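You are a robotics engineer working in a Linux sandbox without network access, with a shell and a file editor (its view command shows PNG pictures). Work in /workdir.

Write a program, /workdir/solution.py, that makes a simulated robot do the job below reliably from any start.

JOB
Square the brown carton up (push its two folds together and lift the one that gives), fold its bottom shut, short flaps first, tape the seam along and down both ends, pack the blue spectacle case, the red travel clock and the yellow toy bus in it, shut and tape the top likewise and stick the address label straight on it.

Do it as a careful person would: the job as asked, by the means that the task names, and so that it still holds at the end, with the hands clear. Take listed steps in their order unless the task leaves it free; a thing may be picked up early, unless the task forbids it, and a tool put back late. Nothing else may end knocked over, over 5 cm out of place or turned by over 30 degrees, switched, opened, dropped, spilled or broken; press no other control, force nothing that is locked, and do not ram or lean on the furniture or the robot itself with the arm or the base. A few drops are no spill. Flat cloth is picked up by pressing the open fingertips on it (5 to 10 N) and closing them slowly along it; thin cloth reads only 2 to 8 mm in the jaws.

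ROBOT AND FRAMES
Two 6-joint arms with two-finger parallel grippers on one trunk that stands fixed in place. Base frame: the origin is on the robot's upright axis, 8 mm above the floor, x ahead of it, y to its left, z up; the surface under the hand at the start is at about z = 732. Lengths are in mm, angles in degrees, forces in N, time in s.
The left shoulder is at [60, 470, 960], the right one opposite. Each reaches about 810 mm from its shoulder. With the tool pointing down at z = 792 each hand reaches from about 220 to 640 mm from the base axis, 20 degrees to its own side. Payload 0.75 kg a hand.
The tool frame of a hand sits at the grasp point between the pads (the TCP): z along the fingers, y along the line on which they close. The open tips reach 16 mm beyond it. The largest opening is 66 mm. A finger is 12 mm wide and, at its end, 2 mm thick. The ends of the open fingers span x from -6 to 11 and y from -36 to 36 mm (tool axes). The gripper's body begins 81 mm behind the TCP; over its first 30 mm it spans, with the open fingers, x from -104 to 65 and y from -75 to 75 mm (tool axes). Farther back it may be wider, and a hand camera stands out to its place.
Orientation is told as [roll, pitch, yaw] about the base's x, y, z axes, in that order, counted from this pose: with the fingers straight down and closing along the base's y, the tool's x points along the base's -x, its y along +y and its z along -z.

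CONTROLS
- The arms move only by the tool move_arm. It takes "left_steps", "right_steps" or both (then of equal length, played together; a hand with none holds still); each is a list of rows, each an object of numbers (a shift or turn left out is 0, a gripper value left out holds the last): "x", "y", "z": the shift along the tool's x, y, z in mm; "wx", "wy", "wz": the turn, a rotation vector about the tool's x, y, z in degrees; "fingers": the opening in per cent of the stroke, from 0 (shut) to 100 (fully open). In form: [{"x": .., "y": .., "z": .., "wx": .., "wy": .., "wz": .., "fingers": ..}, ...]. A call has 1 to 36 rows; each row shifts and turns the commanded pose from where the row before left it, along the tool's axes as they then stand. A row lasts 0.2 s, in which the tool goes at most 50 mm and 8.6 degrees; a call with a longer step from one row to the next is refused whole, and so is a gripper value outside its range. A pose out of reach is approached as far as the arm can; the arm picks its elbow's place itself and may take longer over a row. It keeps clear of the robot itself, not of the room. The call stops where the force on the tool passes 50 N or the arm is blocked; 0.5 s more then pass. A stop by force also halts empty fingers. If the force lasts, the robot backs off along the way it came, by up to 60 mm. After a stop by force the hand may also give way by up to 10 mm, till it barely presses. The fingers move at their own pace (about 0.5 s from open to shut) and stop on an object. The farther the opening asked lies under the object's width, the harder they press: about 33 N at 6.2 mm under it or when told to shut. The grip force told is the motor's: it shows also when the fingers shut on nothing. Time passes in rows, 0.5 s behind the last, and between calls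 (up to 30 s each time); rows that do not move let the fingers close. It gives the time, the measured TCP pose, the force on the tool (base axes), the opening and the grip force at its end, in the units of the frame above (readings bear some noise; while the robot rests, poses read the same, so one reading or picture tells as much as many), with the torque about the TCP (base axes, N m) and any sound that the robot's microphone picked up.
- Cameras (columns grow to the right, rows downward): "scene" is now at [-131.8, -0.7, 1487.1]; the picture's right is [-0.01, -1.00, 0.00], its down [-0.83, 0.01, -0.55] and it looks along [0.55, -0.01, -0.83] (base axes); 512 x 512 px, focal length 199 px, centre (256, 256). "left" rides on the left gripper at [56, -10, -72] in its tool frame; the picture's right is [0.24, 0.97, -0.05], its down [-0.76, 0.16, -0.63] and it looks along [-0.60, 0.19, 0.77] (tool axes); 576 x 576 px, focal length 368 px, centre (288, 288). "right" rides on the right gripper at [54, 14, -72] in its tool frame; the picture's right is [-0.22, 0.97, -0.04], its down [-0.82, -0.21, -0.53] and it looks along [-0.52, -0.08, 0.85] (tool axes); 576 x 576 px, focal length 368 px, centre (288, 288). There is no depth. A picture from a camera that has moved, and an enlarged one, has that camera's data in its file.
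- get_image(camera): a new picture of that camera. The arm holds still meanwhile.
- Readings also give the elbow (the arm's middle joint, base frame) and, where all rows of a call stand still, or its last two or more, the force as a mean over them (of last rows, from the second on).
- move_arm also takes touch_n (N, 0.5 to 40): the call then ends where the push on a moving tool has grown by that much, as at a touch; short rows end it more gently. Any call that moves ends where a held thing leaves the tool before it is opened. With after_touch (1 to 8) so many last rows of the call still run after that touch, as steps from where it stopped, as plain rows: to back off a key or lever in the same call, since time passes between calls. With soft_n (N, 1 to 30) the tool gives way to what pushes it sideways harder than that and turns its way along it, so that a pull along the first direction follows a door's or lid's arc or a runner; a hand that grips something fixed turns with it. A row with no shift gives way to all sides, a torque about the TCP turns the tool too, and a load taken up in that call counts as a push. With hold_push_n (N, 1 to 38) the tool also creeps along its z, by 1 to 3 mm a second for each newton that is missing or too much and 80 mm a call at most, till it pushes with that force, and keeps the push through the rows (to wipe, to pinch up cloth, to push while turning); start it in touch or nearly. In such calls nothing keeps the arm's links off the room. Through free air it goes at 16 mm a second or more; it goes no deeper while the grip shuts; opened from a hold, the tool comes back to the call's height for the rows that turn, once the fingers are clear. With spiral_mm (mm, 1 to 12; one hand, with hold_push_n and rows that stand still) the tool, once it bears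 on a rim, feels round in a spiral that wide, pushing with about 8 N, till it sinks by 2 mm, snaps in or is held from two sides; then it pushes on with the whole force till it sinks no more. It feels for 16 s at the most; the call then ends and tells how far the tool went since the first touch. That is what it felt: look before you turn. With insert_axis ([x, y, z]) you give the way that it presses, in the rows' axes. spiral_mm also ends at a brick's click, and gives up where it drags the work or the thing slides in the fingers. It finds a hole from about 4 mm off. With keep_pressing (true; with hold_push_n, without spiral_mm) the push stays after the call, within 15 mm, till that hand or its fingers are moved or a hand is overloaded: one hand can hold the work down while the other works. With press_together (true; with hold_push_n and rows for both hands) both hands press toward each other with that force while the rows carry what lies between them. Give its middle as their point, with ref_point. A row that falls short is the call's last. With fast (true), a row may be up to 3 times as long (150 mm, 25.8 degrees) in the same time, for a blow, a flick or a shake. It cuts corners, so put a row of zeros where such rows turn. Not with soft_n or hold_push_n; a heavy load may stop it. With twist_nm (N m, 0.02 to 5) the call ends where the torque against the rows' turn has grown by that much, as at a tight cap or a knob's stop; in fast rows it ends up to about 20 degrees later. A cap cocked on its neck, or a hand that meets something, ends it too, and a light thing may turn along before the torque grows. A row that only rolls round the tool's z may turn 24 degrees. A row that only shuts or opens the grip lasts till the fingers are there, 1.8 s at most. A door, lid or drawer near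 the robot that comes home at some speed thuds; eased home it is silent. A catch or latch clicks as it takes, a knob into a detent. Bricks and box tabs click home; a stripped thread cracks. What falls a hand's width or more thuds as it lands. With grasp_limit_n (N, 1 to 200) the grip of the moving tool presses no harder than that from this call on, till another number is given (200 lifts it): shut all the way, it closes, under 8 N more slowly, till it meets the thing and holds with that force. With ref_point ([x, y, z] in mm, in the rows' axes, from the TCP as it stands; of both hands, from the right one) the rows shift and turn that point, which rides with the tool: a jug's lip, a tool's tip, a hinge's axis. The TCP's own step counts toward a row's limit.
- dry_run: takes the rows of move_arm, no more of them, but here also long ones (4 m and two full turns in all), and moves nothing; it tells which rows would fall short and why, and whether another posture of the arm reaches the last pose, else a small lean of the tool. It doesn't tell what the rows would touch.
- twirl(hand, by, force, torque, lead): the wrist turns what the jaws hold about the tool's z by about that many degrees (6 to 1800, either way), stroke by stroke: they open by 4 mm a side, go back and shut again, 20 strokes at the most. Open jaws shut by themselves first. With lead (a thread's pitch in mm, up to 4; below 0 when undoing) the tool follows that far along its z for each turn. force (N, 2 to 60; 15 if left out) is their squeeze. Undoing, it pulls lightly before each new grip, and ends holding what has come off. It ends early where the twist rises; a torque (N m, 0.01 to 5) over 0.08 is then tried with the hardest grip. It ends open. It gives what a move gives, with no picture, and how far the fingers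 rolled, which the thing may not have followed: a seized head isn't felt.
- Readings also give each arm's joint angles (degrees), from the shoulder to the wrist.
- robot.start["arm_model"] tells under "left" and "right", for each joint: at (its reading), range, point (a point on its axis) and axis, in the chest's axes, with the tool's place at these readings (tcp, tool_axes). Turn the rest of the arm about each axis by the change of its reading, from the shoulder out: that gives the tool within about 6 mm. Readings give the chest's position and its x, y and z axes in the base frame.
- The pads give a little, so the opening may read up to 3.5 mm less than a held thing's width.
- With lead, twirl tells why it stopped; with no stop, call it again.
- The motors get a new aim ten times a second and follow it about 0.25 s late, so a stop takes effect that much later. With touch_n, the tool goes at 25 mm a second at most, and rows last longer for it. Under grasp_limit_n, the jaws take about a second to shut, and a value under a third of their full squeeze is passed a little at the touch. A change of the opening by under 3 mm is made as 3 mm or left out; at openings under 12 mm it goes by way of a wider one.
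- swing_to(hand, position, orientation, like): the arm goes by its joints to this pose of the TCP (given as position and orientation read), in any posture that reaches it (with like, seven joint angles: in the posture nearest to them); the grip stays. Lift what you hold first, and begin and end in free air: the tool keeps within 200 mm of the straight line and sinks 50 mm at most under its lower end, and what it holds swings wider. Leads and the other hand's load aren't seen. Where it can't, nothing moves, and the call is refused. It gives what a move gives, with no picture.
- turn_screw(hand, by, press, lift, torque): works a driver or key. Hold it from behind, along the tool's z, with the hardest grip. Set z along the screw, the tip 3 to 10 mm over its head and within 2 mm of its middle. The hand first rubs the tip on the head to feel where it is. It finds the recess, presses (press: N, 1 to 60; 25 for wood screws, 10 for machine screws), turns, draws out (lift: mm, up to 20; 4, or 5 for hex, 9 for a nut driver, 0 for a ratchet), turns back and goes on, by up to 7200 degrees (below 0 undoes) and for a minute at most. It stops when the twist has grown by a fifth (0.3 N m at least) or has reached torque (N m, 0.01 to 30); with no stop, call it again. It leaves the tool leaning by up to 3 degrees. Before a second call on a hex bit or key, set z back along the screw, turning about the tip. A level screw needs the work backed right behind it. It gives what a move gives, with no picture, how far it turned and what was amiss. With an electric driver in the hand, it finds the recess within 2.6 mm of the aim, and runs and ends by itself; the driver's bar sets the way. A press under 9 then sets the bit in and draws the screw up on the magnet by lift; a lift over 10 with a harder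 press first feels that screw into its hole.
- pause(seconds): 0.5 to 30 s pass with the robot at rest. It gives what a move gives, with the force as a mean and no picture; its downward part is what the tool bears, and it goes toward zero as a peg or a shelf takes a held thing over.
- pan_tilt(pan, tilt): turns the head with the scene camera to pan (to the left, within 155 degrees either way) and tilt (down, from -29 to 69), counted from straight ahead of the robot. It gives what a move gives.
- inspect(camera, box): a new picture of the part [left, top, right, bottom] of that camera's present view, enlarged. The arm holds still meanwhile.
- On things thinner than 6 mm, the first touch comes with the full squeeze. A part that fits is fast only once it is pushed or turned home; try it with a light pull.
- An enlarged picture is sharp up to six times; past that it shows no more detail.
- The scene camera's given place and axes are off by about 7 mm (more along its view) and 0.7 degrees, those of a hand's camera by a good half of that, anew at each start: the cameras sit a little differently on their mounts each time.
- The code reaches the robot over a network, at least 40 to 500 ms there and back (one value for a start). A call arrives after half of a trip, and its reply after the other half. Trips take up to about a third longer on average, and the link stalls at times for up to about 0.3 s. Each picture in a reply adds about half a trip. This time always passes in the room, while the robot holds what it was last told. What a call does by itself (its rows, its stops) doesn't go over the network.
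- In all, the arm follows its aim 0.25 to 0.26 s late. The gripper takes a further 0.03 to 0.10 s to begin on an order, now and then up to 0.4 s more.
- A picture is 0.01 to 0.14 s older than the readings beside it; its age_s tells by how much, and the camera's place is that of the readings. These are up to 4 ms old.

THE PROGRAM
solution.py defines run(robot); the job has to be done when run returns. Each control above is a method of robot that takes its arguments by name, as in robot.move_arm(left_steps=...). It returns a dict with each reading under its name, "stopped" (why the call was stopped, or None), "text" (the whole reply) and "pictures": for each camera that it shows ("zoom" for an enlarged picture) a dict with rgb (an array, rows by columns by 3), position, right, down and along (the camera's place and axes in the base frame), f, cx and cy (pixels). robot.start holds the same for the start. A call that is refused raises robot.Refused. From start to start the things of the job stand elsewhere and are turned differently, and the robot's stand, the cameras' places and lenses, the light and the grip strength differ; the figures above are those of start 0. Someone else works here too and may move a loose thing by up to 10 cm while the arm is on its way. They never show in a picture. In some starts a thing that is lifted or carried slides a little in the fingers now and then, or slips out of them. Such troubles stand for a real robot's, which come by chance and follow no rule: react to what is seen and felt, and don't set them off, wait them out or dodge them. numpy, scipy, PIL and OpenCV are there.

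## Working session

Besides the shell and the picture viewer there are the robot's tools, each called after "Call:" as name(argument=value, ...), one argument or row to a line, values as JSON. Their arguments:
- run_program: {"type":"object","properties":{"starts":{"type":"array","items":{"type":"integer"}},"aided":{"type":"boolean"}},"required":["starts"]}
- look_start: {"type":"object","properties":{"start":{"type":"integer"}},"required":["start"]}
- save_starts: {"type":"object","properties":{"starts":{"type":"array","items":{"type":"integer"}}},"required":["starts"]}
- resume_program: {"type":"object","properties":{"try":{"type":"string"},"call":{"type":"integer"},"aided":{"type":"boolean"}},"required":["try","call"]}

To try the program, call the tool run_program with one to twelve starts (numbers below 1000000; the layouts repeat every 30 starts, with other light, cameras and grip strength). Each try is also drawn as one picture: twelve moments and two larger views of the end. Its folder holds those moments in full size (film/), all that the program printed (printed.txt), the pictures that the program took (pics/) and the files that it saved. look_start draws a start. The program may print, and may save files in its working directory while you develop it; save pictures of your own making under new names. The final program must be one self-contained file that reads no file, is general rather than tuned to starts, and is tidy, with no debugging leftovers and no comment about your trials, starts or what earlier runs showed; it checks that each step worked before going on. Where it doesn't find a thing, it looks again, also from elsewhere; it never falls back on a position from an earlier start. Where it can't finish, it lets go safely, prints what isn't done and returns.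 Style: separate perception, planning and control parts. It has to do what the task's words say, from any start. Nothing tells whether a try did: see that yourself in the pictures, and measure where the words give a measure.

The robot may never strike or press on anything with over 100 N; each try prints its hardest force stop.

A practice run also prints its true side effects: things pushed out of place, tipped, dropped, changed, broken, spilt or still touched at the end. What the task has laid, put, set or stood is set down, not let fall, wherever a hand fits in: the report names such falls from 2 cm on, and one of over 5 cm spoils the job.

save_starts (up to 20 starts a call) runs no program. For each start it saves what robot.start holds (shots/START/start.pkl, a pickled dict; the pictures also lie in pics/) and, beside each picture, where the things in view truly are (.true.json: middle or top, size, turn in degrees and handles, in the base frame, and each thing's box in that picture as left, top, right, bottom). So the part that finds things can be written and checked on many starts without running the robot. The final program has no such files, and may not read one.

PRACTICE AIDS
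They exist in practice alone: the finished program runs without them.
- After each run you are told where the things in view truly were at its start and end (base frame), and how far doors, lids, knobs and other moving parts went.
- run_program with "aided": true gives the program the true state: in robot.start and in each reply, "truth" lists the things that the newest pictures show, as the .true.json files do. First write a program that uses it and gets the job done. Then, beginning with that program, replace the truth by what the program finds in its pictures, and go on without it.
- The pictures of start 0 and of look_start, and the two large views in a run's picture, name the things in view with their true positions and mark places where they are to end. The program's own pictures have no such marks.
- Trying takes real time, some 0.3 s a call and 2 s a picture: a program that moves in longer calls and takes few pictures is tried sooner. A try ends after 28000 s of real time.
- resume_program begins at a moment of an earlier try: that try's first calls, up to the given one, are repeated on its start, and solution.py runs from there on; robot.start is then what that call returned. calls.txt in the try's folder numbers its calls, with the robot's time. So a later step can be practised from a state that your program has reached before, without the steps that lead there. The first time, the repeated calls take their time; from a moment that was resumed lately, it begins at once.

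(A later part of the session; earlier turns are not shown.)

```bash
cd /workdir; sed -n 1,25p src/b_robot.py; cat > dev/resid.py <<'EOF'
from cp import *
import re
def own(a,q):
    tool,points,axes=a.chain(q)
    T=lambda point,force:np.einsum('ij,ij->i',np.cross(point-points,force),axes)/1000
    return T(points[2],11.8*UP)*vec(1,1,0,0,0,0)+T(points[3],6.9*UP)+T(tool.at((-10,0,80-HAND)),7.8*UP)
def data(run):
    D={h:[] for h in SIDES}
    for n in sorted(int(m) for f in glob.glob(f'/workdir/runs/{run}/cp_*.pkl') for m in re.findall(r'cp_(\d+)',f)):
        j=load_job(run,n)
        for h,a in j.arms.items():
            if a.sure and not a.push.any() and not a.load.weight and not (D[h] and np.allclose(D[h][-1][1],a.q_aim)):
                D[h].append((n,a.q_aim,a.q_aim-a.q_read,own(a,a.q_aim),a.moving,a.shortfall))
    return D
if __name__=='__main__':
  for run in sys.argv[2:]:
    for n,q,r,o,m,sf in data(run)[sys.argv[1]]: print(n,f0(q),'r',f1(r),'own',f1(o[1:5]),'mv',f0(m),f0(sf))
EOF
cd dev; OMP_NUM_THREADS=1 python3 resid.py right 084_start26 090_start26 | sed 's/, /,/g' | grep -v '^[0-9]* \[-1[0-9],' | head -32
```

```text
# ======================================================================================
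# The robot's model
# ======================================================================================

SIDES = {'left': 1.0, 'right': -1.0}
OTHER = {'left': 'right', 'right': 'left'}
TOOL_DOWN = np.diag([-1.0, 1.0, -1.0])
UPPER_ARM, FOREARM, HAND, CRANK = 305.9, 300.0, 199.7, 11.31
TIP = vec(3.2, 0, 16)                               # the middle of the fingertips, in tool axes
WIDEST = 66.0
IN_SIGHT = vec(-125, 10, 175)                       # a point amid the view of a hand's camera, in tool axes
JOINT_RANGE = np.array([[-175, 175], [-104, 70], [2, 166], [-175, 175], [-105, 126], [-175, 175]], float)
STIFFNESS = vec(90, 330, 160, 62, 90, 20)           # of the joints, N m per radian
SAG = vec(0, 0.135, 0.135, 0.8, 0.5, 0)             # degrees per N m of the arm's own weight
FRICTION = vec(0.28, 0, 0, 0.15, 0.13, 0.28)        # degrees by which a joint trails ...
LOAD_FRICTION = vec(0, 0.085, 0.11, 0, 0, 0)        # ... and the same per N m of weight
EYE = vec(-130, 0, 1490)                            # about where the head's camera is
ROBOT_PLATE = Box(upright(0, 0, 0, 0), vec(-300, -700, 800), vec(172, 700, 835))
ARM_BASES = [Box(upright(60, 470 * sign, 835, 45), vec(-88, -88, 0), vec(88, 88, 80)) for sign in SIDES.values()]
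HAND_BLOCKS = [((-22, -75, -113), (15, 75, -81)),   # in tool axes: rail, motor, bracket, camera
               ((-46, -30, -185), (25, 30, -105)),
               ((-125, -26, -160), (-40, 26, -91)),
               ((15, -18, -95), (65, 18, -66))]


94 [26,16,138,82,22,-126] r [-0.9,-0.8,-0.3,-2.5,0.1,2.3] own [-5.9,-2.2,0.1,0.2] mv [1,-1,1,-1,1,1] [5,-3,4]
98 [-4,19,127,31,41,51] r [-0.6,-0.7,-0.1,-0.2,0.3,0.8] own [-6.5,-2.4,0.1,0.1] mv [-1,1,1,1,-1,-1] [3,-3,4]
112 [5,-4,118,23,68,75] r [-0.5,-0.4,-0.5,-0.0,0.1,0.1] own [-5.0,-4.1,0.1,0.0] mv [-1,-1,-1,-1,1,1] [3,-2,4]
118 [105,7,152,-61,73,61] r [-1.4,0.6,-0.0,-0.8,0.4,0.3] own [-4.0,-1.4,-0.2,0.5] mv [-1,1,1,-1,-1,1] [6,-2,1]
134 [30,31,60,15,92,-20] r [-0.8,0.1,-1.6,-0.5,0.9,0.3] own [-9.9,-4.4,0.2,-0.0] mv [1,1,-1,1,1,-1] [7,-6,7]
152 [31,4,107,40,74,-129] r [-0.5,0.1,-1.5,-0.6,0.6,0.8] own [-6.2,-4.1,0.4,0.1] mv [1,1,-1,1,-1,-1] [7,0,5]
215 [26,52,32,23,108,-121] r [-0.6,1.8,-4.5,0.0,2.0,1.1] own [-11.5,-4.2,0.3,0.2] mv [1,1,-1,1,1,-1] [8,-3,5]
221 [13,41,86,72,76,-72] r [-0.6,-0.4,-0.9,-0.3,-0.1,0.6] own [-10.0,-3.6,0.5,0.3] mv [1,1,-1,1,1,-1] [8,-4,6]
242 [35,3,112,34,62,-114] r [-0.3,-0.1,-1.1,-0.5,0.2,0.7] own [-6.1,-4.0,0.3,0.0] mv [1,1,-1,1,-1,-1] [6,0,5]
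258 [82,-16,143,-46,51,-9] r [-1.2,0.7,-0.9,-0.5,0.1,-0.3] own [-3.1,-3.7,-0.2,0.0] mv [1,1,1,-1,-1,1] [7,2,2]
268 [43,-21,146,38,24,-125] r [-0.3,0.4,-1.2,-2.1,-0.0,1.9] own [-2.6,-3.9,0.2,-0.2] mv [1,1,1,1,-1,-1] [7,1,4]
348 [26,25,84,16,74,-21] r [-1.3,0.0,-1.9,-1.2,0.9,0.5] own [-9.0,-4.2,0.2,-0.0] mv [1,1,-1,1,-1,-1] [13,-9,8]
366 [36,24,86,16,72,-13] r [-1.3,-0.2,-1.7,-1.3,1.0,0.8] own [-8.9,-4.2,0.2,-0.1] mv [1,1,-1,1,-1,-1] [14,-8,9]
384 [26,26,96,54,84,-128] r [-1.3,0.1,-2.1,-1.0,0.3,0.9] own [-8.5,-3.6,0.5,0.3] mv [1,1,-1,1,1,-1] [15,-5,5]
401 [41,-8,129,45,57,-123] r [-1.0,0.2,-1.3,-1.6,-0.3,0.9] own [-4.3,-3.9,0.4,0.1] mv [1,1,1,1,-1,-1] [13,-2,2]
426 [42,-16,137,46,50,-114] r [-0.9,0.4,-1.4,-2.0,-0.0,1.3] own [-3.3,-4.0,0.3,0.0] mv [1,1,1,1,-1,-1] [12,-1,2]
452 [55,-34,150,36,37,-81] r [-0.9,0.8,-0.9,-2.2,-0.6,0.9] own [-1.2,-4.3,0.2,-0.2] mv [1,1,1,1,-1,-1] [11,0,1]
478 [89,-11,129,-23,62,8] r [-1.7,1.0,-0.9,-1.2,0.8,-0.1] own [-4.1,-4.0,-0.2,-0.0] mv [1,1,1,-1,-1,1] [12,0,1]
489 [26,1,119,41,69,-135] r [-1.0,-0.3,-1.3,-1.4,-0.0,1.2] own [-5.5,-3.8,0.4,0.2] mv [1,1,-1,1,-1,-1] [12,-4,5]
514 [15,5,113,31,84,-157] r [-0.8,-0.3,-1.5,-0.9,0.2,1.0] own [-5.9,-3.6,0.3,0.3] mv [1,1,-1,1,1,-1] [10,-4,5]
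538 [33,12,104,35,54,4] r [-1.2,0.2,-1.5,-1.2,0.3,0.7] own [-7.4,-4.2,0.2,-0.1] mv [1,1,-1,1,-1,1] [14,-5,4]
549 [23,-1,121,41,69,-137] r [-0.7,-0.6,-1.1,-1.3,-0.2,1.2] own [-5.2,-3.8,0.4,0.2] mv [1,1,1,1,-1,-1] [10,-4,5]
574 [15,0,120,34,80,-153] r [-1.1,-0.7,-1.6,-1.0,0.2,1.1] own [-5.1,-3.6,0.3,0.3] mv [1,1,1,1,1,-1] [12,-5,7]
599 [9,0,117,23,85,-168] r [-0.6,-0.7,-1.1,-0.5,0.1,1.0] own [-5.2,-3.7,0.2,0.3] mv [1,1,-1,1,1,-1] [7,-3,7]
623 [25,-5,125,33,50,7] r [-0.9,-0.5,-1.4,-1.6,0.8,1.6] own [-4.9,-4.0,0.2,-0.1] mv [1,1,1,1,-1,1] [9,-5,8]
634 [24,-2,122,41,68,-136] r [-0.6,-0.2,-1.0,-1.1,-0.1,0.9] own [-5.1,-3.8,0.4,0.2] mv [1,1,1,1,-1,-1] [8,-3,3]
659 [15,0,120,33,81,-153] r [-0.9,-0.5,-1.1,-0.9,0.0,1.1] own [-5.2,-3.6,0.3,0.3] mv [1,1,-1,1,1,-1] [9,-5,5]
684 [10,0,117,23,84,-167] r [-0.7,-0.5,-1.3,-0.7,0.4,0.9] own [-5.2,-3.7,0.2,0.3] mv [1,1,-1,1,1,-1] [8,-4,6]
708 [26,-5,125,32,49,9] r [-0.6,-0.4,-0.8,-1.7,-0.2,1.6] own [-4.9,-4.0,0.2,-0.1] mv [1,1,1,1,-1,1] [8,-4,5]
719 [24,-2,122,41,68,-136] r [-0.8,-0.2,-1.4,-1.4,0.2,1.2] own [-5.1,-3.8,0.4,0.2] mv [1,1,1,1,-1,-1] [10,-4,4]
```

```bash
cd /workdir/dev; cat > drift.py <<'EOF'
from cp import *
import re
for run in sys.argv[2:]:
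  for h in sys.argv[1].split(','):
    out=[];last=None
    for n in sorted(int(m) for f in glob.glob(f'/workdir/runs/{run}/cp_*.pkl') for m in re.findall(r'cp_(\d+)',f)):
        a=load_job(run,n).arms[h]
        if a.aim.gap(PARKED[h])[0]<25:
            s=f'{f0(a.shortfall)}{f1(to_rotvec(a.aim.R@a.pose.R.T))}'.replace(', ',',')
            if s!=last: out.append(f'#{n}{s}')
            last=s
    print(run,h,' '.join(out))
EOF
OMP_NUM_THREADS=1 python3 drift.py right 084_start26 090_start26 084_start3 084_start0| cut -c1-1200; OMP_NUM_THREADS=1 python3 drift.py left 084_start26 084_start0 | cut -c1-900; sed -n 1,12p ../runs/084_start26/calls.txt | cut -c1-200
```

```text
084_start26 right #5[-1,0,1][-0.1,-0.2,-0.1] #54[-1,0,0][0.2,-0.2,-0.1] #74[-1,-2,6][-0.1,-0.9,-0.5] #115[-3,-2,5][-0.1,-0.8,-0.7] #131[-1,-2,5][0.0,-0.9,-1.0] #149[0,-1,6][-0.0,-0.9,-1.0] #168[0,-1,4][-0.1,-0.8,-0.9] #211[-1,0,6][-0.3,-1.0,-0.7] #217[-2,0,6][-0.1,-1.1,-1.1] #239[-2,2,6][-0.4,-1.1,-0.7] #255[0,3,7][-0.3,-1.2,-0.1] #260[0,3,7][-0.1,-1.2,-0.0] #272[0,3,7][-0.2,-1.2,-0.1] #379[0,3,7][-0.2,-1.3,-0.1]
090_start26 right #256[0,3,7][-0.3,-1.2,-0.1] #266[0,1,6][-0.4,-0.9,-0.9] #276[0,0,6][-0.3,-1.0,-0.8] #279[0,1,5][-0.3,-1.1,-0.7] #284[0,1,5][-0.3,-1.0,-0.7] #324[0,1,5][-0.3,-0.9,-0.7] #363[0,-1,9][-0.6,-1.8,-1.3] #381[0,-1,10][-0.6,-1.8,-1.2] #398[2,-1,9][-0.6,-1.5,-1.4] #423[0,-2,10][-0.8,-1.6,-1.7] #449[0,-1,10][-0.7,-1.6,-1.6] #476[1,-1,10][-0.8,-1.4,-1.5] #486[0,-1,9][-0.6,-1.7,-1.5] #511[-1,-2,9][-0.7,-1.8,-1.3] #536[-1,-3,8][-0.5,-1.7,-1.5] #546[-1,-4,9][-1.1,-1.5,-1.3] #571[-3,-3,9][-0.5,-1.4,-1.5] #596[-2,-3,9][-0.5,-1.6,-1.4] #621[-1,-1,9][-0.4,-1.5,-1.3] #631[-2,-1,10][-0.6,-1.4,-1.2] #656[-3,-3,9][-0.8,-1.4,-1.4] #681[-2,-2,9][-0.6,-1.4,-1.4] #706[-1,-2,7][-0.6,-1.4,-1.2] #716[-3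,-3,7][-0.8,-1.5,-1.3] #741[-3,-1,7][-0.7,-1.8,-1.5]
084_start3 right #5[-1,0,1][-0.2,-0.1,0.1] #56[-3,0,1][-0.1,-0.4,0.1] #137[-2,2,1][-0.2,-0.3,0.1] #150[-3,1,2][0.0,-0.4,-0.5] #171[-3,1,1][-0.0,-0.2,0.2] #191[-3,2,0][-0.1,-0.3,-0.0] #234[-1,2,-1][-0.4,-0.4,0.1] #240[-3,2,0][0.1,-0.3,-0.4] #263[-2,2,0][-0.3,-0.5,-0.3] #277[1,2,0][-0.0,-0.3,-0.2] #281[2,4,1][-0.1,-0.4,0.4] #304[2,4,1][-0.1,-0.5,0.4] #314[2,4,1][-0.1,-0.4,0.4] #319[2,4,1][-0.1,-0.5,0.4] #359[0,0,1][-0.2,0.0,0.2] #376[-1,1,2][0.0,-0.4,0.2] #401[-1,0,2][-0.0,-0.2,-0.2] #442[0,1,3][-0.1,-0.3,0.1] #448[-1,3,1][0.1,-0.1,-0.0] #468[-1,-1,1][-0.1,-0.4,-0.2] #471[-1,0,1][0.1,-0.4,-0.1] #494[-1,0,2][-0.0,-0.4,0.2]
084_start0 right #5[-1,0,1][0.1,-0.0,0.1] #59[-3,0,3][0.2,-0.3,0.1] #82[-1,1,3][-0.1,-0.2,0.3] #94[-3,0,4][-0.1,-0.4,-0.2] #115[-2,-1,4][0.2,-0.5,-0.1] #134[-2,1,2][0.1,-0.5,0.2] #176[-4,0,2][-0.2,-0.3,-0.3] #182[-4,0,2][0.1,-0.5,-0.1] #205[-4,0,2][-0.2,-0.2,-0.0] #220[-3,-2,3][0.1,-0.3,0.0] #224[-2,-1,3][0.1,-0.3,0.0] #229[-2,-1,3][0.1,-0.3,0.1] #250[0,0,0][0.0,0.1,0.0] #314[-2,0,0][-0.1,-0.3,0.1] #332[0,0,1][-0.1,-0.4,0.0] #350[1,0,0][-0.0,-0.3,0.2] #368[0,1,0][0.3,-0.2,0.0] #386[1,1,1][0.1,-0.4,0.5] #404[1,2,1][0.2,-0.2,-0.0] #422[1,1,2][-0.0,-0.3,-0.0] #440[2,1,2][0.2,-0.2,0.1] #458[1,3,2][0.1,-0.3,0.3] #475[2,2,2][0.0,-0.1,0.1]
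084_start26 left #5[0,-1,1][-0.1,-0.1,-0.1] #54[-2,2,2][-0.0,-0.1,-0.1] #61[-1,1,2][-0.0,-0.2,-0.2] #74[0,1,2][-0.0,-0.2,-0.2] #115[-1,-2,3][-0.2,-0.3,-0.4] #131[-1,-2,3][-0.2,-0.3,-0.6] #149[1,0,3][0.2,-0.6,-0.1] #168[-1,1,3][0.1,-0.4,-0.0] #211[-1,0,2][0.1,-0.3,0.1] #215[-1,0,2][0.1,-0.4,0.1] #239[-1,2,1][0.2,-0.1,-0.0] #255[0,1,2][0.2,-0.1,-0.1] #272[-1,1,2][-0.1,-0.2,-0.2] #289[-1,0,-1][0.0,-0.3,0.1] #306[-1,0,0][-0.1,-0.4,0.0] #323[-2,-1,2][0.0,-0.4,0.2] #340[0,-1,-2][-0.1,-0.5,0.0] #357[0,1,1][-0.0,-0.3,0.2] #374[-1,1,1][-0.1,-0.3,0.2] #391[-1,1,-1][-0.0,-0.2,0.1] #408[1,1,-1][-0.0,-0.3,0.2] #425[1,0,1][-0.1,-0.3,0.1] #442[1,2,-2][-0.1,-0.1,0.3] #459[2,0,-1][-0.1,-0.0,0.2]
084_start0 left #5[-1,0,0][-0.0,0.1,-0.0] #59[0,-1,0][-0.1,-0.0,0.4] #82[1,0,2][-0.0,-0.1,0.1] #115[0,0,1][0.1,-0.4,0.1] #134[1,-2,2][0.1,-0.1,-0.2] #176[1,-2,2][-0.2,-0.3,0.1] #205[-1,0,0][0.1,0.1,0.0] #220[0,-2,1][-0.0,-0.5,-0.2] #238[-2,-1,2][-0.1,-0.4,0.2] #253[0,0,0][-0.0,0.1,-0.2] #270[-1,1,1][-0.0,-0.2,0.6] #291[0,1,0][0.2,-0.3,0.2] #314[-1,1,1][0.1,-0.4,-0.0] #332[1,0,2][0.1,-0.3,0.2] #350[0,-1,2][0.1,-0.4,0.1] #368[1,0,1][-0.0,-0.4,0.1] #386[0,-1,1][-0.0,-0.5,0.1] #404[-2,0,2][0.2,-0.5,0.1] #422[-1,0,2][0.1,-0.3,0.3] #440[-2,0,2][0.3,-0.4,0.4] #458[-2,1,2][-0.0,-0.4,0.2] #475[-3,0,2][0.0,-0.5,0.5]
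1 1.8 s swing_to
2 4.1 s swing_to
3 5.4 s pan_tilt
4 6.6 s pause
5 6.8 s get_image
6 7.2 s inspect
7 9.1 s inspect
8 9.6 s inspect
9 18.9 s move_arm
10 22.9 s move_arm
11 23.1 s inspect
12 25.5 s move_arm
```

```bash
cd /workdir; ls shots | tr '\n' ' '; python3 - <<'EOF'
import json,glob
import numpy as np
rows=[]
for d in sorted(glob.glob('shots/*'),key=lambda s:int(s.split('/')[1])):
    for f in glob.glob(d+'/pics/*scene*.true.json'):
        t=json.load(open(f)); t=t['things'] if isinstance(t,dict) else t
        for x in t:
            if x['name']=='blue spectacle case': rows.append((int(d.split('/')[1]),*x['size']))
for s,l,w,h in rows:
    drop=51.7+39-h; tip=-105+np.sqrt(70.1**2-drop**2); print(f'{s}:{l:.0f}x{h:.0f}:{105-l-tip:.0f}',end=' ')
EOF
sed -n 38,47p src/b_robot.py; bash dev/s.sh 088_start0 pack | grep -a "carton q\|PRINT\|==" | cut -c1-100 | uniq | head -40
```

```text
0 1 10 1002 11 12 13 14 15 16 17 18 19 2 20 21 22 23 24 25 26 27 28 29 3 32 4 45 5 6 7 8 9 0:160x39:3 1:143x34:26 2:146x38:18 3:146x33:24 4:159x35:8 5:154x37:11 6:160x35:7 7:144x35:23 8:145x35:22 9:145x37:20 10:156x33:14 11:150x37:15 12:150x39:13 13:140x38:24 14:161x34:8 15:145x35:22 16:156x38:8 17:152x37:13 18:152x35:15 19:140x37:25 20:145x35:22 21:143x37:22 22:154x35:13 23:145x35:22 24:150x36:16 25:139x39:24 26:154x36:12 27:139x39:24 28:158x37:7 29:139x39:24 32:146x38:18 45:145x35:22 1002:150x39:13 def finger_hull(width, side, length):
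    """The corners of one finger's last `length` mm, in tool axes."""
    corners = []
    for back in (0.0, length):
        for x in (-1.7 - 0.39 * back, 8.2 + 0.23 * back):
            for y in (0.1 * back, 1.7 + 0.41 * back):
                corners.append((x, side * (width / 2 + y), TIP[2] - back))
    return np.array(corners)


== pack done #294 t=731
  carton q=0.25 len=2942 [350,-145,785] yaw -47.9 corner 92.9 [-34,1,-43,-1]
  carton q=0.29 len=3421 [344,-137,785] yaw -48.5 corner 92.5 [-34,58,-43,78]
  carton q=0.27 len=2771 [345,-137,785] yaw -48.3 corner 92.5 [-34,58,-43,78]
  carton q=0.29 len=3452 [337,-128,785] yaw -48 corner 92 [-34,58,-42,82]
  carton q=0.26 len=2794 [337,-127,785] yaw -48.2 corner 92 [-34,58,-42,82]
  carton q=0.30 len=3531 [344,-135,785] yaw -48.5 corner 92.5 [-34,76,-42,83]
  carton q=0.29 len=2934 [344,-135,785] yaw -48.5 corner 92.5 [-34,76,-42,83]
  carton q=0.30 len=3606 [335,-126,785] yaw -49.2 corner 92.5 [-34,76,-42,85]
  carton q=0.29 len=3619 [335,-126,785] yaw -49.2 corner 92.5 [-34,76,-42,85]
  carton q=0.33 len=3357 [326,-251,785] yaw -32 corner 92.8 [-33,76,-30,83]
PRINT Once more,since the long flaps jam.
  carton q=0.33 len=2123 [326,-251,785] yaw -32 corner 92.8 [-33,76,-30,83]
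  carton q=0.33 len=3372 [319,-246,785] yaw -33 corner 92.3 [-33,75,-29,85]
  carton q=0.34 len=2105 [318,-247,785] yaw -32.8 corner 92.3 [-33,75,-29,85]
  carton q=0.33 len=3398 [310,-240,785] yaw -34.3 corner 92.2 [-33,74,-29,84]
  carton q=0.35 len=2147 [309,-240,785] yaw -34.5 corner 92.2 [-33,74,-29,84]
  carton q=0.34 len=3372 [320,-243,785] yaw -35 corner 92.8 [-33,79,-30,85]
  carton q=0.34 len=3397 [320,-243,785] yaw -35 corner 92.8 [-33,79,-30,85]
  carton q=0.37 len=3219 [331,-268,785] yaw -27.5 corner 91.2 [-32,87,45,91]
  carton q=0.37 len=3254 [331,-267,785] yaw -27.8 corner 91.2 [-32,87,45,91]
  carton q=0.32 len=2358 [332,-267,785] yaw -25.8 corner 92.5 [46,88,53,91]
== shut_top done #485 t=1172
  carton q=0.27 len=1996 [327,-267,785] yaw -26.8 corner 92.5 [46,88,53,91]
  carton q=0.28 len=2748 [306,-154,785] yaw -48 corner 90.7 [46,89,54,92]
  carton q=0.27 len=2039 [306,-154,785] yaw -47.8 corner 90.7 [46,89,54,92]
PRINT Once more,since the tape gun was not at its place.
  carton q=0.42 len=1273 [302,-152,785] yaw -46.3 corner 89.9 [90,90,90,90]
== tape_top done #557 t=1379
  carton q=0.42 len=1268 [302,-153,785] yaw -46.3 corner 90 [90,90,90,90]
  carton q=0.39 len=1025 [302,-152,785] yaw -46.5 corner 90 [90,90,90,90]
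  carton q=0.34 len=1256 [293,-158,785] yaw -45.6 corner 89.8 [90,90,90,90]
== stick_label done #588 t=1500
```

```bash
cd /workdir && cat > tmp/ed.py <<'EOF'
import sys; sys.path.insert(0,'dev')
from sub import *
sub('k_','thing.size[0] / 2 - 3 if thing.kind is CASE','thing.size[0] / 2 if thing.kind is CASE')
sub('k_','-9 * (thing.kind is CASE)','-12 * (thing.kind is CASE)')
between('q_','''        """Lead both hands through their goals, pushing harder''','''            for _ in range(4):
                moved = self.rig.move(step=9''','''        """Lead both hands through their goals; at a jam they go back.

        One that trails pushes harder, and one that holds the carton down follows where it gives."""
        efforts, given = dict.fromkeys(SIDES, 1.0), dict.fromkeys(SIDES, 0.0)
        for index in range(1, len(ways['left'])):
            for side, arm in self.arms.items():
                holds = max(arm.push[2], ways[side][index].push[2]) <= -HOLD
                given[side] = holds * np.clip(given[side] + arm.shortfall[2], 0, 16)
            goals = {side: way[index]._replace(pose=way[index].pose.shifted(-given[side] * UP))
                     for side, way in ways.items()}
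''')
sub('j_','(0, -2 * SIDES[holder], -19))','(0, -2 * SIDES[holder], -HOLD))')
sub('j_','PINCH_DEPTH = 27.0\n','PINCH_DEPTH = 27.0\nHOLD = 19.0                         # the force with which a hand holds the carton down\n')
sub('j_','[hold.goal(side), hold.goal(side, off=18)])','[hold.goal(side), hold.goal(side, off=18),\n                                                                  hold.raised(50).goal(side, off=18)])')
sub('q_','first.raised(40)','first.raised(50)')
sub('q_','last.raised(60)','last.raised(50)')
sub('n_','''            if arrived and (arm.sure or self.rig.swing(side, pose)):
                return
''','''            if arrived and (not arm.sure or norm(arm.shortfall) > 5):
                self.rig.swing(side, pose)
            if arrived and arm.sure:
                return
''')
EOF
python3 tmp/ed.py; cd dev;  OMP_NUM_THREADS=1 timeout 570 python3 sim.py square_up: all 2>&1 | sed 's/HIT [a-z ]*[a-z_>]*drag>advance;*//g' | cut -c1-200 | awk 'NF>6 || 1' | tr '\n' '|' | sed 's/  */ /g; s/, /,/g'; cd ..; bash dev/s.sh 088_start0 shut_top | grep -a -B14 -A8 "PRINT" | cut -c1-130
```

```text
0 8s sim842 [395,-90,-49] |1 65s sim975 [350,-150,-44] |2 10s sim928 [410,-130,-44] |3 20s sim953 [365,-170,-44] |4 10s sim901 [395,-70,-44] |5 24s sim899 [350,-150,-39] |6 11s sim819 [425,-90,-44] |7 8s sim825 [395,-90,-44] |8 12s sim834 [425,-90,-44] |9 62s sim999 [335,-230,-44] |10 8s sim886 [395,-90,-44] |11 18s sim991 [365,-110,-44] |12 6s sim842 [395,-90,-44] |13 7s sim890 [395,-90,-44] |14 6s sim855 [395,-90,-44] |15 39s sim990 [350,-170,-49] |16 11s sim1014 [395,-90,-44] |17 10s sim935 [395,-130,-44] |18 51s sim1060 [415,-230,-44] |19 8s sim890 [395,-90,-44] |20 13s sim895 [425,-90,-44] |21 17s sim982 [350,-110,-49] |22 8s sim956 [395,-90,-44] |23 8s sim899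 [395,-90,-44] |24 38s sim919 [425,-90,-44] |25 7s sim864 [395,-90,-44] |26 48s sim910 [365,-130,-54] |27 7s sim872 [395,-90,-44] |28 7s sim880 [395,-90,-44] |29 9s sim924 [395,-90,-44] |#539 t=1337 view look<look_for  [407,-55,784] -46 90
fits [np.float64(1.14),None,None,None]
found tape gun ([430,-514,759],36,np.float64(1.14))
#541 t=1345 view is_gone<straddle [407,-55,784] -46 90
there 0.41 1389
#542 straddle R [410,-558,747] sf[0,3,-2] F[0,0,1] w54
#543 grasp R [410,-557,747] sf[-1,1,-2] F[1,0,4] w22
#544 take_gun R [410,-558,797] sf[-1,2,-2] F[0,0,-6] w22
#546 set_down R [378,-532,760] sf[-4,0,-4] F[1,1,-1] w22
#547 set_down R [378,-532,755] sf[-5,0,-4] F[0,0,0] w22
#548 set_down R [379,-532,751] sf[-5,1,-5] F[0,0,0] w22
#549 release R [378,-532,749] sf[-4,0,-3] F[1,0,0] w22
#550 release R [375,-531,747] sf[-1,0,-1] F[0,0,1] w54
#551 lay_gun R [373,-532,815] sf[1,0,0] F[0,0,-2] w54
PRINT Once more,since the tape gun was not at its place.
#553 t=1368 view look<look_for  [407,-55,784] -46 90
fits [np.float64(1.17),None,None,None]
found tape gun ([418,-507,759],4,np.float64(1.17))
#554 t=1368 view  [407,-55,784] -46 90
  carton q=0.42 len=1273 [302,-152,785] yaw -46.3 corner 89.9 [90,90,90,90]
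#555 t=1368 view seam_is_taped<check_tape  [407,-55,784] -46 90
tape [71,100,129]
tape [104,150,164]
```

```bash
cd /workdir
python3 build.py :
```

```text
(no output)
```

Call:
run_program(
  starts=[1,2,4,5,7,8,10,13,14,15,16,17],
  aided=true,
)

```text
start 1: the program ran to its end; ended at 801 s after 271 calls; force stops 0; side effects: none; picture: runs/091_start1/film.png
truly, at the start (base frame, mm): brown carton middle [354.0, -271.0, 740.0], turned -58.0 degrees; blue spectacle case middle [379.0, 180.0, 756.0], turned -50.0 degrees; brown carton inside top [316.0, -294.0, 812.0], turned -58.0 degrees; red travel clock middle [481.0, 92.0, 751.0], turned -58.0 degrees; yellow toy bus middle [360.0, -28.0, 757.0], turned -12.0 degrees; address label middle [475.0, -39.0, 814.0], turned -88.0 degrees; brown carton front bottom flap middle [281.0, -317.0, 740.0], turned to 0.0 degrees (shut 90.0, open 0.0); brown carton left bottom flap middle [265.0, -285.0, 747.0], turned to 0.0 degrees (shut 90.0, open 0.0); brown carton left wall middle [335.0, -241.0, 747.0], turned to 2.0 degrees (shut 90.0, open 0.0); brown carton back bottom flap middle [355.0, -435.0, 749.0], turned to 0.0 degrees (shut 90.0, open 0.0); label feeder middle [501.0, -38.0, 776.0], turned -88.0 degrees; brown carton back wall middle [428.0, -389.0, 749.0], turned to 178.0 degrees (shut 90.0, open 0.0); brown carton left top flap middle [405.0, -197.0, 747.0], turned to 0.0 degrees (shut 90.0, open 0.0); brown carton front top flap middle [427.0, -225.0, 740.0], turned to 0.0 degrees (shut 90.0, open 0.0); brown carton back top flap middle [501.0, -344.0, 749.0], turned to 0.0 degrees (shut 90.0, open 0.0); red tape gun middle [395.0, -605.0, 767.0], turned 20.0 degrees
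truly, at the end (base frame, mm): brown carton middle [407.0, -111.0, 856.0], turned -60.0 degrees; blue spectacle case middle [379.0, 180.0, 756.0], turned -50.0 degrees; brown carton inside top [373.0, -130.0, 781.0], turned -60.0 degrees; red travel clock middle [481.0, 92.0, 751.0], turned -58.0 degrees; yellow toy bus middle [443.0, 276.0, 757.0], turned 15.0 degrees; address label middle [475.0, -39.0, 814.0], turned -88.0 degrees; brown carton right top flap middle [371.0, -257.0, 890.0], turned to 1.5 degrees (shut 90.0, open 0.0); red tape gun middle [395.0, -600.0, 767.0], turned 32.0 degrees; brown carton back top flap middle [264.0, -199.0, 857.0], turned to 0.6 degrees (shut 90.0, open 0.0); brown carton right wall middle [408.0, -237.0, 820.0], turned to 87.7 degrees (shut 90.0, open 0.0)
truly, parts that move: brown carton front bottom flap turns from 90 (shut) to 0 (open) degrees: 0 at the start, -0.5 to 90.4 on the way, 90.2 at the end; brown carton left bottom flap turns from 90 (shut) to 0 (open) degrees: 0 at the start, 0 to 162 on the way, 90 at the end; brown carton left wall turns from 90 (shut) to 0 (open) degrees: 2 at the start, 2 to 135 on the way, 87.7 at the end; brown carton back bottom flap turns from 90 (shut) to 0 (open) degrees: 0 at the start, -13.8 to 90.4 on the way, 90.3 at the end; brown carton back wall turns from 90 (shut) to 0 (open) degrees: 178 at the start, 45 to 178 on the way, 92.3 at the end; brown carton left top flap turns from 90 (shut) to 0 (open) degrees: 0 at the start, 0 to 0 on the way, -0 at the end; brown carton front top flap turns from 90 (shut) to 0 (open) degrees: 0 at the start, -0.9 to 3.5 on the way, 1.4 at the end; brown carton back top flap turns from 90 (shut) to 0 (open) degrees: 0 at the start, -0.4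 to 3.2 on the way, 0.6 at the end
FAILED turn_over #271 Trouble('the carton is not to be seen in the shape that it should have')

start 2: the program ran to its end; ended at 1397 s after 483 calls; force stops 0; side effects: blue spectacle case was let fall 2 cm into its place; picture: runs/091_start2/film.png
truly, at the start (base frame, mm): brown carton middle [417.0, -183.0, 732.0], turned -78.0 degrees; blue spectacle case middle [318.0, 267.0, 749.0], turned 62.0 degrees; brown carton inside top [374.0, -192.0, 804.0], turned -78.0 degrees; red travel clock middle [546.0, 268.0, 744.0], turned 137.0 degrees; yellow toy bus middle [423.0, 77.0, 749.0], turned -21.0 degrees; address label middle [584.0, 51.0, 806.0], turned -57.0 degrees; brown carton left bottom flap middle [329.0, -166.0, 739.0], turned to 0.0 degrees (shut 90.0, open 0.0); brown carton left wall middle [410.0, -149.0, 739.0], turned to 2.0 degrees (shut 90.0, open 0.0); brown carton front bottom flap middle [333.0, -201.0, 732.0], turned to 0.0 degrees (shut 90.0, open 0.0); brown carton left top flap middle [491.0, -131.0, 739.0], turned to 0.0 degrees (shut 90.0, open 0.0); brown carton front top flap middle [502.0, -165.0, 732.0], turned to 0.0 degrees (shut 90.0, open 0.0); brown carton back bottom flap middle [362.0, -338.0, 741.0], turned to 0.0 degrees (shut 90.0, open 0.0); brown carton back wall middle [446.0, -320.0, 741.0], turned to 178.0 degrees (shut 90.0, open 0.0); brown carton back top flap middle [531.0, -302.0, 741.0], turned to 0.0 degrees (shut 90.0, open 0.0); label feeder middle [606.0, 65.0, 768.0], turned -57.0 degrees
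truly, at the end (base frame, mm): brown carton middle [428.0, -78.0, 783.0], turned -49.0 degrees; blue spectacle case middle [413.0, -133.0, 757.0], turned -51.0 degrees; red travel clock middle [381.0, -147.0, 789.0], turned 130.0 degrees; yellow toy bus middle [354.0, -160.0, 754.0], turned -48.0 degrees; address label middle [386.0, -114.0, 835.0], turned -140.0 degrees
truly, parts that move: brown carton left bottom flap turns from 90 (shut) to 0 (open) degrees: 0 at the start, 0 to 162.8 on the way, 89.7 at the end; brown carton left wall turns from 90 (shut) to 0 (open) degrees: 2 at the start, 2 to 135 on the way, 87.3 at the end; brown carton front bottom flap turns from 90 (shut) to 0 (open) degrees: 0 at the start, 0 to 90.5 on the way, 90 at the end; brown carton left top flap turns from 90 (shut) to 0 (open) degrees: 0 at the start, 0 to 165.5 on the way, 90.1 at the end; brown carton front top flap turns from 90 (shut) to 0 (open) degrees: 0 at the start, -77.1 to 90.3 on the way, 90.3 at the end; brown carton back bottom flap turns from 90 (shut) to 0 (open) degrees: 0 at the start, -15.5 to 90.6 on the way, 90 at the end; brown carton back wall turns from 90 (shut) to 0 (open) degrees: 178 at the start, 45 to 178 on the way, 92.7 at the end; brown carton back top flap turns from 90 (shut) to 0 (open) degrees: 0 at the start, -67.7 to 90.3 on the way, 90.2 at the end
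Once more, since the right hand has missed or lost what it was to hold.
Once more, since the roller has left its way.

start 4: the program ran to its end; ended at 1596 s after 639 calls; force stops 0; side effects: none; picture: runs/091_start4/film.png
truly, at the start (base frame, mm): blue spectacle case middle [367.0, 374.0, 760.0], turned -109.0 degrees; brown carton inside top [400.0, 7.0, 816.0], turned -138.0 degrees; red travel clock middle [483.0, 356.0, 756.0], turned -135.0 degrees; yellow toy bus middle [307.0, 162.0, 764.0], turned 124.0 degrees; address label middle [456.0, 172.0, 818.0], turned -75.0 degrees; label feeder middle [481.0, 179.0, 780.0], turned -75.0 degrees; brown carton back bottom flap middle [267.0, -55.0, 753.0], turned to 0.0 degrees (shut 90.0, open 0.0); brown carton back wall middle [324.0, -119.0, 753.0], turned to 178.0 degrees (shut 90.0, open 0.0); brown carton front bottom flap middle [372.0, 38.0, 744.0], turned to 0.0 degrees (shut 90.0, open 0.0); brown carton left bottom flap middle [401.0, 59.0, 750.0], turned to 0.0 degrees (shut 90.0, open 0.0); brown carton left wall middle [455.0, -3.0, 750.0], turned to 2.0 degrees (shut 90.0, open 0.0); brown carton back top flap middle [382.0, -184.0, 753.0], turned to 0.0 degrees (shut 90.0, open 0.0); brown carton front top flap middle [486.0, -91.0, 744.0], turned to 0.0 degrees (shut 90.0, open 0.0); brown carton left top flap middle [510.0, -65.0, 750.0], turned to 0.0 degrees (shut 90.0, open 0.0)
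truly, at the end (base frame, mm): brown carton middle [453.0, -21.0, 795.0], turned -44.0 degrees; blue spectacle case middle [438.0, -65.0, 767.0], turned 138.0 degrees; red travel clock middle [401.0, -57.0, 799.0], turned -130.0 degrees; address label middle [418.0, -58.0, 847.0], turned -134.0 degrees; red tape gun middle [412.0, -407.0, 771.0], turned 50.0 degrees; label feeder middle [481.0, 179.0, 780.0], turned -75.0 degrees
truly, parts that move: brown carton back bottom flap turns from 90 (shut) to 0 (open) degrees: 0 at the start, -15.2 to 90.3 on the way, 90 at the end; brown carton back wall turns from 90 (shut) to 0 (open) degrees: 178 at the start, 45 to 178 on the way, 91.5 at the end; brown carton front bottom flap turns from 90 (shut) to 0 (open) degrees: 0 at the start, 0 to 90.3 on the way, 90 at the end; brown carton left bottom flap turns from 90 (shut) to 0 (open) degrees: 0 at the start, -0.2 to 158.2 on the way, 89.7 at the end; brown carton left wall turns from 90 (shut) to 0 (open) degrees: 2 at the start, 2 to 135 on the way, 88.5 at the end; brown carton back top flap turns from 90 (shut) to 0 (open) degrees: 0 at the start, -66.6 to 90.3 on the way, 90.2 at the end; brown carton front top flap turns from 90 (shut) to 0 (open) degrees: 0 at the start, -75.5 to 90.3 on the way, 90.3 at the end; brown carton left top flap turns from 90 (shut) to 0 (open) degrees: 0 at the start, 0 to 112.1 on the way, 89.9 at the end
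Once more, since the toy bus is not where it was.
Once more, since the long flaps do not stay in.
Once more, since the long flaps do not stay in.

start 5: the program ran to its end; ended at 502 s after 271 calls; force stops 0; side effects: none; picture: runs/091_start5/film.png
truly, at the start (base frame, mm): brown carton middle [360.0, -204.0, 747.0], turned -89.0 degrees; blue spectacle case middle [367.0, 181.0, 764.0], turned -167.0 degrees; brown carton inside top [315.0, -205.0, 819.0], turned -89.0 degrees; red travel clock middle [522.0, 252.0, 758.0], turned -119.0 degrees; yellow toy bus middle [310.0, -5.0, 764.0], turned 15.0 degrees; address label middle [515.0, -9.0, 821.0], turned -69.0 degrees; brown carton left top flap middle [442.0, -168.0, 754.0], turned to 0.0 degrees (shut 90.0, open 0.0); brown carton front top flap middle [446.0, -203.0, 747.0], turned to 0.0 degrees (shut 90.0, open 0.0); brown carton left wall middle [359.0, -169.0, 754.0], turned to 2.0 degrees (shut 90.0, open 0.0); brown carton back wall middle [362.0, -344.0, 756.0], turned to 178.0 degrees (shut 90.0, open 0.0); brown carton back top flap middle [448.0, -343.0, 756.0], turned to 0.0 degrees (shut 90.0, open 0.0); brown carton left bottom flap middle [277.0, -170.0, 754.0], turned to 0.0 degrees (shut 90.0, open 0.0); brown carton front bottom flap middle [274.0, -205.0, 747.0], turned to 0.0 degrees (shut 90.0, open 0.0); brown carton back bottom flap middle [276.0, -345.0, 756.0], turned to 0.0 degrees (shut 90.0, open 0.0); label feeder middle [539.0, 1.0, 783.0], turned -69.0 degrees; parcel leaflet middle [719.0, -317.0, 878.0], turned -85.0 degrees
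truly, at the end (base frame, mm): brown carton middle [336.0, -101.0, 747.0], turned -83.0 degrees; blue spectacle case middle [367.0, 181.0, 764.0], turned -167.0 degrees; brown carton inside top [292.0, -106.0, 819.0], turned -83.0 degrees; red travel clock middle [522.0, 252.0, 758.0], turned -119.0 degrees; yellow toy bus middle [308.0, 26.0, 764.0], turned 6.0 degrees; address label middle [515.0, -9.0, 821.0], turned -69.0 degrees; brown carton left wall middle [330.0, -53.0, 791.0], turned to 34.4 degrees (shut 90.0, open 0.0); brown carton left top flap middle [412.0, -43.0, 791.0], turned to 0.0 degrees (shut 90.0, open 0.0); brown carton left bottom flap middle [249.0, -63.0, 791.0], turned to 0.0 degrees (shut 90.0, open 0.0); brown carton front top flap middle [422.0, -91.0, 748.0], turned to 0.5 degrees (shut 90.0, open 0.0); brown carton front bottom flap middle [251.0, -111.0, 747.0], turned to 0.0 degrees (shut 90.0, open 0.0); brown carton right wall middle [356.0, -264.0, 787.0], turned to 34.4 degrees (shut 90.0, open 0.0); brown carton back wall middle [350.0, -215.0, 830.0], turned to 145.6 degrees (shut 90.0, open 0.0); label feeder middle [539.0, 1.0, 783.0], turned -69.0 degrees; brown carton right bottom flap middle [274.0, -273.0, 787.0], turned to -0.0 degrees (shut 90.0, open 0.0); brown carton back bottom flap middle [264.0, -226.0, 830.0], turned to 0.0 degrees (shut 90.0, open 0.0)
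truly, parts that move: brown carton left top flap turns from 90 (shut) to 0 (open) degrees: 0 at the start, 0 to 0 on the way, 0 at the end; brown carton front top flap turns from 90 (shut) to 0 (open) degrees: 0 at the start, 0 to 0.5 on the way, 0.5 at the end; brown carton left wall turns from 90 (shut) to 0 (open) degrees: 2 at the start, 2 to 100 on the way, 34.4 at the end; brown carton back wall turns from 90 (shut) to 0 (open) degrees: 178 at the start, 80 to 178 on the way, 145.6 at the end; brown carton back top flap turns from 90 (shut) to 0 (open) degrees: 0 at the start, 0 to 0 on the way, 0 at the end; brown carton left bottom flap turns from 90 (shut) to 0 (open) degrees: 0 at the start, 0 to 0 on the way, 0 at the end; brown carton front bottom flap turns from 90 (shut) to 0 (open) degrees: 0 at the start, 0 to 0 on the way, 0 at the end; brown carton back bottom flap turns from 90 (shut) to 0 (open) degrees: 0 at the start, 0 to 0 on the way, 0 at the end
Once more, since the carton does not stay square.
Once more, since the toy bus had to be pulled nearer.
Once more, since the toy bus had to be pulled nearer.
Once more, since the toy bus had to be pulled nearer.
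Once more, since the toy bus had to be pulled nearer.
Once more, since the toy bus had to be pulled nearer.
Once more, since the toy bus had to be pulled nearer.
Once more, since the toy bus had to be pulled nearer.
Once more, since the toy bus had to be pulled nearer.
Once more, since the toy bus had to be pulled nearer.
Once more, since the toy bus had to be pulled nearer.
Once more, since the toy bus had to be pulled nearer.
FAILED square_up #271 Trouble('the toy bus had to be pulled nearer')

start 7: the program ran to its end; ended at 1250 s after 464 calls; force stops 0; side effects: none; picture: runs/091_start7/film.png
truly, at the start (base frame, mm): brown carton middle [450.0, -135.0, 742.0], turned -83.0 degrees; blue spectacle case middle [340.0, 236.0, 757.0], turned -102.0 degrees; brown carton inside top [406.0, -141.0, 814.0], turned -83.0 degrees; red travel clock middle [529.0, 280.0, 753.0], turned 81.0 degrees; yellow toy bus middle [321.0, 82.0, 761.0], turned -157.0 degrees; address label middle [573.0, 134.0, 815.0], turned -91.0 degrees; brown carton left bottom flap middle [364.0, -111.0, 748.0], turned to 0.0 degrees (shut 90.0, open 0.0); brown carton front bottom flap middle [364.0, -146.0, 742.0], turned to 0.0 degrees (shut 90.0, open 0.0); brown carton left wall middle [445.0, -100.0, 748.0], turned to 2.0 degrees (shut 90.0, open 0.0); brown carton back bottom flap middle [383.0, -285.0, 751.0], turned to 0.0 degrees (shut 90.0, open 0.0); brown carton back wall middle [468.0, -274.0, 751.0], turned to 178.0 degrees (shut 90.0, open 0.0); brown carton left top flap middle [527.0, -90.0, 748.0], turned to 0.0 degrees (shut 90.0, open 0.0); brown carton front top flap middle [536.0, -124.0, 742.0], turned to 0.0 degrees (shut 90.0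, open 0.0); brown carton back top flap middle [554.0, -263.0, 751.0], turned to 0.0 degrees (shut 90.0, open 0.0); red tape gun middle [609.0, -423.0, 769.0], turned 6.0 degrees; label feeder middle [599.0, 134.0, 778.0], turned -91.0 degrees
truly, at the end (base frame, mm): brown carton middle [415.0, -69.0, 792.0], turned -35.0 degrees; address label middle [388.0, -112.0, 845.0], turned -125.0 degrees
truly, parts that move: brown carton left bottom flap turns from 90 (shut) to 0 (open) degrees: 0 at the start, 0 to 166.8 on the way, 89.7 at the end; brown carton front bottom flap turns from 90 (shut) to 0 (open) degrees: 0 at the start, 0 to 90.4 on the way, 90 at the end; brown carton left wall turns from 90 (shut) to 0 (open) degrees: 2 at the start, 2 to 135 on the way, 87.3 at the end; brown carton back bottom flap turns from 90 (shut) to 0 (open) degrees: 0 at the start, -14.7 to 90.5 on the way, 90 at the end; brown carton back wall turns from 90 (shut) to 0 (open) degrees: 178 at the start, 45 to 178 on the way, 92.7 at the end; brown carton left top flap turns from 90 (shut) to 0 (open) degrees: 0 at the start, 0 to 168.1 on the way, 91.9 at the end; brown carton front top flap turns from 90 (shut) to 0 (open) degrees: 0 at the start, -77.6 to 90.4 on the way, 90.3 at the end; brown carton back top flap turns from 90 (shut) to 0 (open) degrees: 0 at the start, -68.3 to 90.4 on the way, 90.2 at the end
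Once more, since the long flaps do not stay in.
Once more, since the tape gun was not at its place.

start 8: the program ran to its end; ended at 1047 s after 442 calls; force stops 0; side effects: none; picture: runs/091_start8/film.png
truly, at the start (base frame, mm): blue spectacle case middle [570.0, 256.0, 751.0], turned 130.0 degrees; brown carton inside top [393.0, -150.0, 807.0], turned -91.0 degrees; red travel clock middle [433.0, 32.0, 746.0], turned 152.0 degrees; yellow toy bus middle [473.0, 128.0, 752.0], turned 114.0 degrees; address label middle [580.0, 30.0, 808.0], turned -97.0 degrees; brown carton left bottom flap middle [356.0, -114.0, 741.0], turned to 0.0 degrees (shut 90.0, open 0.0); brown carton front bottom flap middle [351.0, -149.0, 735.0], turned to 0.0 degrees (shut 90.0, open 0.0); brown carton left wall middle [438.0, -116.0, 741.0], turned to 2.0 degrees (shut 90.0, open 0.0); brown carton back bottom flap middle [348.0, -289.0, 744.0], turned to 0.0 degrees (shut 90.0, open 0.0); brown carton back wall middle [434.0, -291.0, 744.0], turned to 178.0 degrees (shut 90.0, open 0.0); brown carton left top flap middle [520.0, -118.0, 741.0], turned to 0.0 degrees (shut 90.0, open 0.0); brown carton front top flap middle [523.0, -153.0, 735.0], turned to 0.0 degrees (shut 90.0, open 0.0); brown carton back top flap middle [520.0, -293.0, 744.0], turned to 0.0 degrees (shut 90.0, open 0.0); label feeder middle [606.0, 27.0, 771.0], turned -97.0 degrees
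truly, at the end (base frame, mm): brown carton middle [452.0, -206.0, 855.0], turned -56.0 degrees; blue spectacle case middle [570.0, 256.0, 751.0], turned 130.0 degrees; brown carton inside top [511.0, -166.0, 899.0], turned -56.0 degrees; red travel clock middle [459.0, 325.0, 746.0], turned 78.0 degrees; yellow toy bus middle [473.0, 128.0, 752.0], turned 114.0 degrees; address label middle [580.0, 30.0, 808.0], turned -97.0 degrees; brown carton front bottom flap middle [453.0, -206.0, 941.0], turned to 1.5 degrees (shut 90.0, open 0.0); red tape gun middle [474.0, -637.0, 762.0], turned -48.0 degrees
truly, parts that move: brown carton left bottom flap turns from 90 (shut) to 0 (open) degrees: 0 at the start, 0 to 16.7 on the way, 7.7 at the end; brown carton front bottom flap turns from 90 (shut) to 0 (open) degrees: 0 at the start, -2.2 to 1.5 on the way, 1.5 at the end; brown carton left wall turns from 90 (shut) to 0 (open) degrees: 2 at the start, 2 to 135 on the way, 87.2 at the end; brown carton back bottom flap turns from 90 (shut) to 0 (open) degrees: 0 at the start, -17.5 to 0 on the way, -4.8 at the end; brown carton back wall turns from 90 (shut) to 0 (open) degrees: 178 at the start, 45 to 178 on the way, 92.8 at the end; brown carton left top flap turns from 90 (shut) to 0 (open) degrees: 0 at the start, 0 to 0 on the way, 0 at the end; brown carton front top flap turns from 90 (shut) to 0 (open) degrees: 0 at the start, -1 to 1.3 on the way, 0 at the end; brown carton back top flap turns from 90 (shut) to 0 (open) degrees: 0 at the start, 0 to 1.7 on the way, 1 at the end
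Once more, since a short flap has not gone in.
Once more, since a short flap has not gone in.
Once more, since a short flap has not gone in.
Once more, since a short flap has not gone in.
Once more, since a short flap has not gone in.
Once more, since a short flap has not gone in.
Once more, since a short flap has not gone in.
Once more, since a short flap has not gone in.
Once more, since a short flap has not gone in.
Once more, since a short flap has not gone in.
Once more, since a short flap has not gone in.
FAILED shut_bottom #442 Trouble('a short flap has not gone in')

start 10: the program ran to its end; ended at 995 s after 449 calls; force stops 0; side effects: none; picture: runs/091_start10/film.png
truly, at the start (base frame, mm): brown carton middle [402.0, -170.0, 748.0], turned -109.0 degrees; blue spectacle case middle [388.0, 142.0, 763.0], turned 30.0 degrees; brown carton inside top [359.0, -156.0, 819.0], turned -109.0 degrees; red travel clock middle [526.0, 250.0, 760.0], turned 143.0 degrees; yellow toy bus middle [367.0, 28.0, 766.0], turned 27.0 degrees; address label middle [551.0, 71.0, 821.0], turned -95.0 degrees; brown carton left wall middle [413.0, -137.0, 754.0], turned to 2.0 degrees (shut 90.0, open 0.0); brown carton left bottom flap middle [335.0, -110.0, 754.0], turned to 0.0 degrees (shut 90.0, open 0.0); brown carton front bottom flap middle [320.0, -142.0, 748.0], turned to 0.0 degrees (shut 90.0, open 0.0); brown carton back wall middle [357.0, -303.0, 756.0], turned to 178.0 degrees (shut 90.0, open 0.0); brown carton back bottom flap middle [275.0, -275.0, 756.0], turned to 0.0 degrees (shut 90.0, open 0.0); brown carton left top flap middle [491.0, -163.0, 754.0], turned to 0.0 degrees (shut 90.0, open 0.0); brown carton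 front top flap middle [483.0, -198.0, 748.0], turned to 0.0 degrees (shut 90.0, open 0.0); brown carton back top flap middle [438.0, -330.0, 756.0], turned to 0.0 degrees (shut 90.0, open 0.0); label feeder middle [577.0, 68.0, 783.0], turned -95.0 degrees; red tape gun middle [456.0, -530.0, 775.0], turned -2.0 degrees
truly, at the end (base frame, mm): brown carton middle [371.0, -81.0, 748.0], turned -39.0 degrees; blue spectacle case middle [388.0, 142.0, 763.0], turned 30.0 degrees; brown carton inside top [343.0, -115.0, 819.0], turned -39.0 degrees; red travel clock middle [526.0, 250.0, 760.0], turned 143.0 degrees; yellow toy bus middle [364.0, 328.0, 766.0], turned 14.0 degrees; address label middle [551.0, 71.0, 821.0], turned -95.0 degrees; red tape gun middle [465.0, -529.0, 775.0], turned 2.0 degrees
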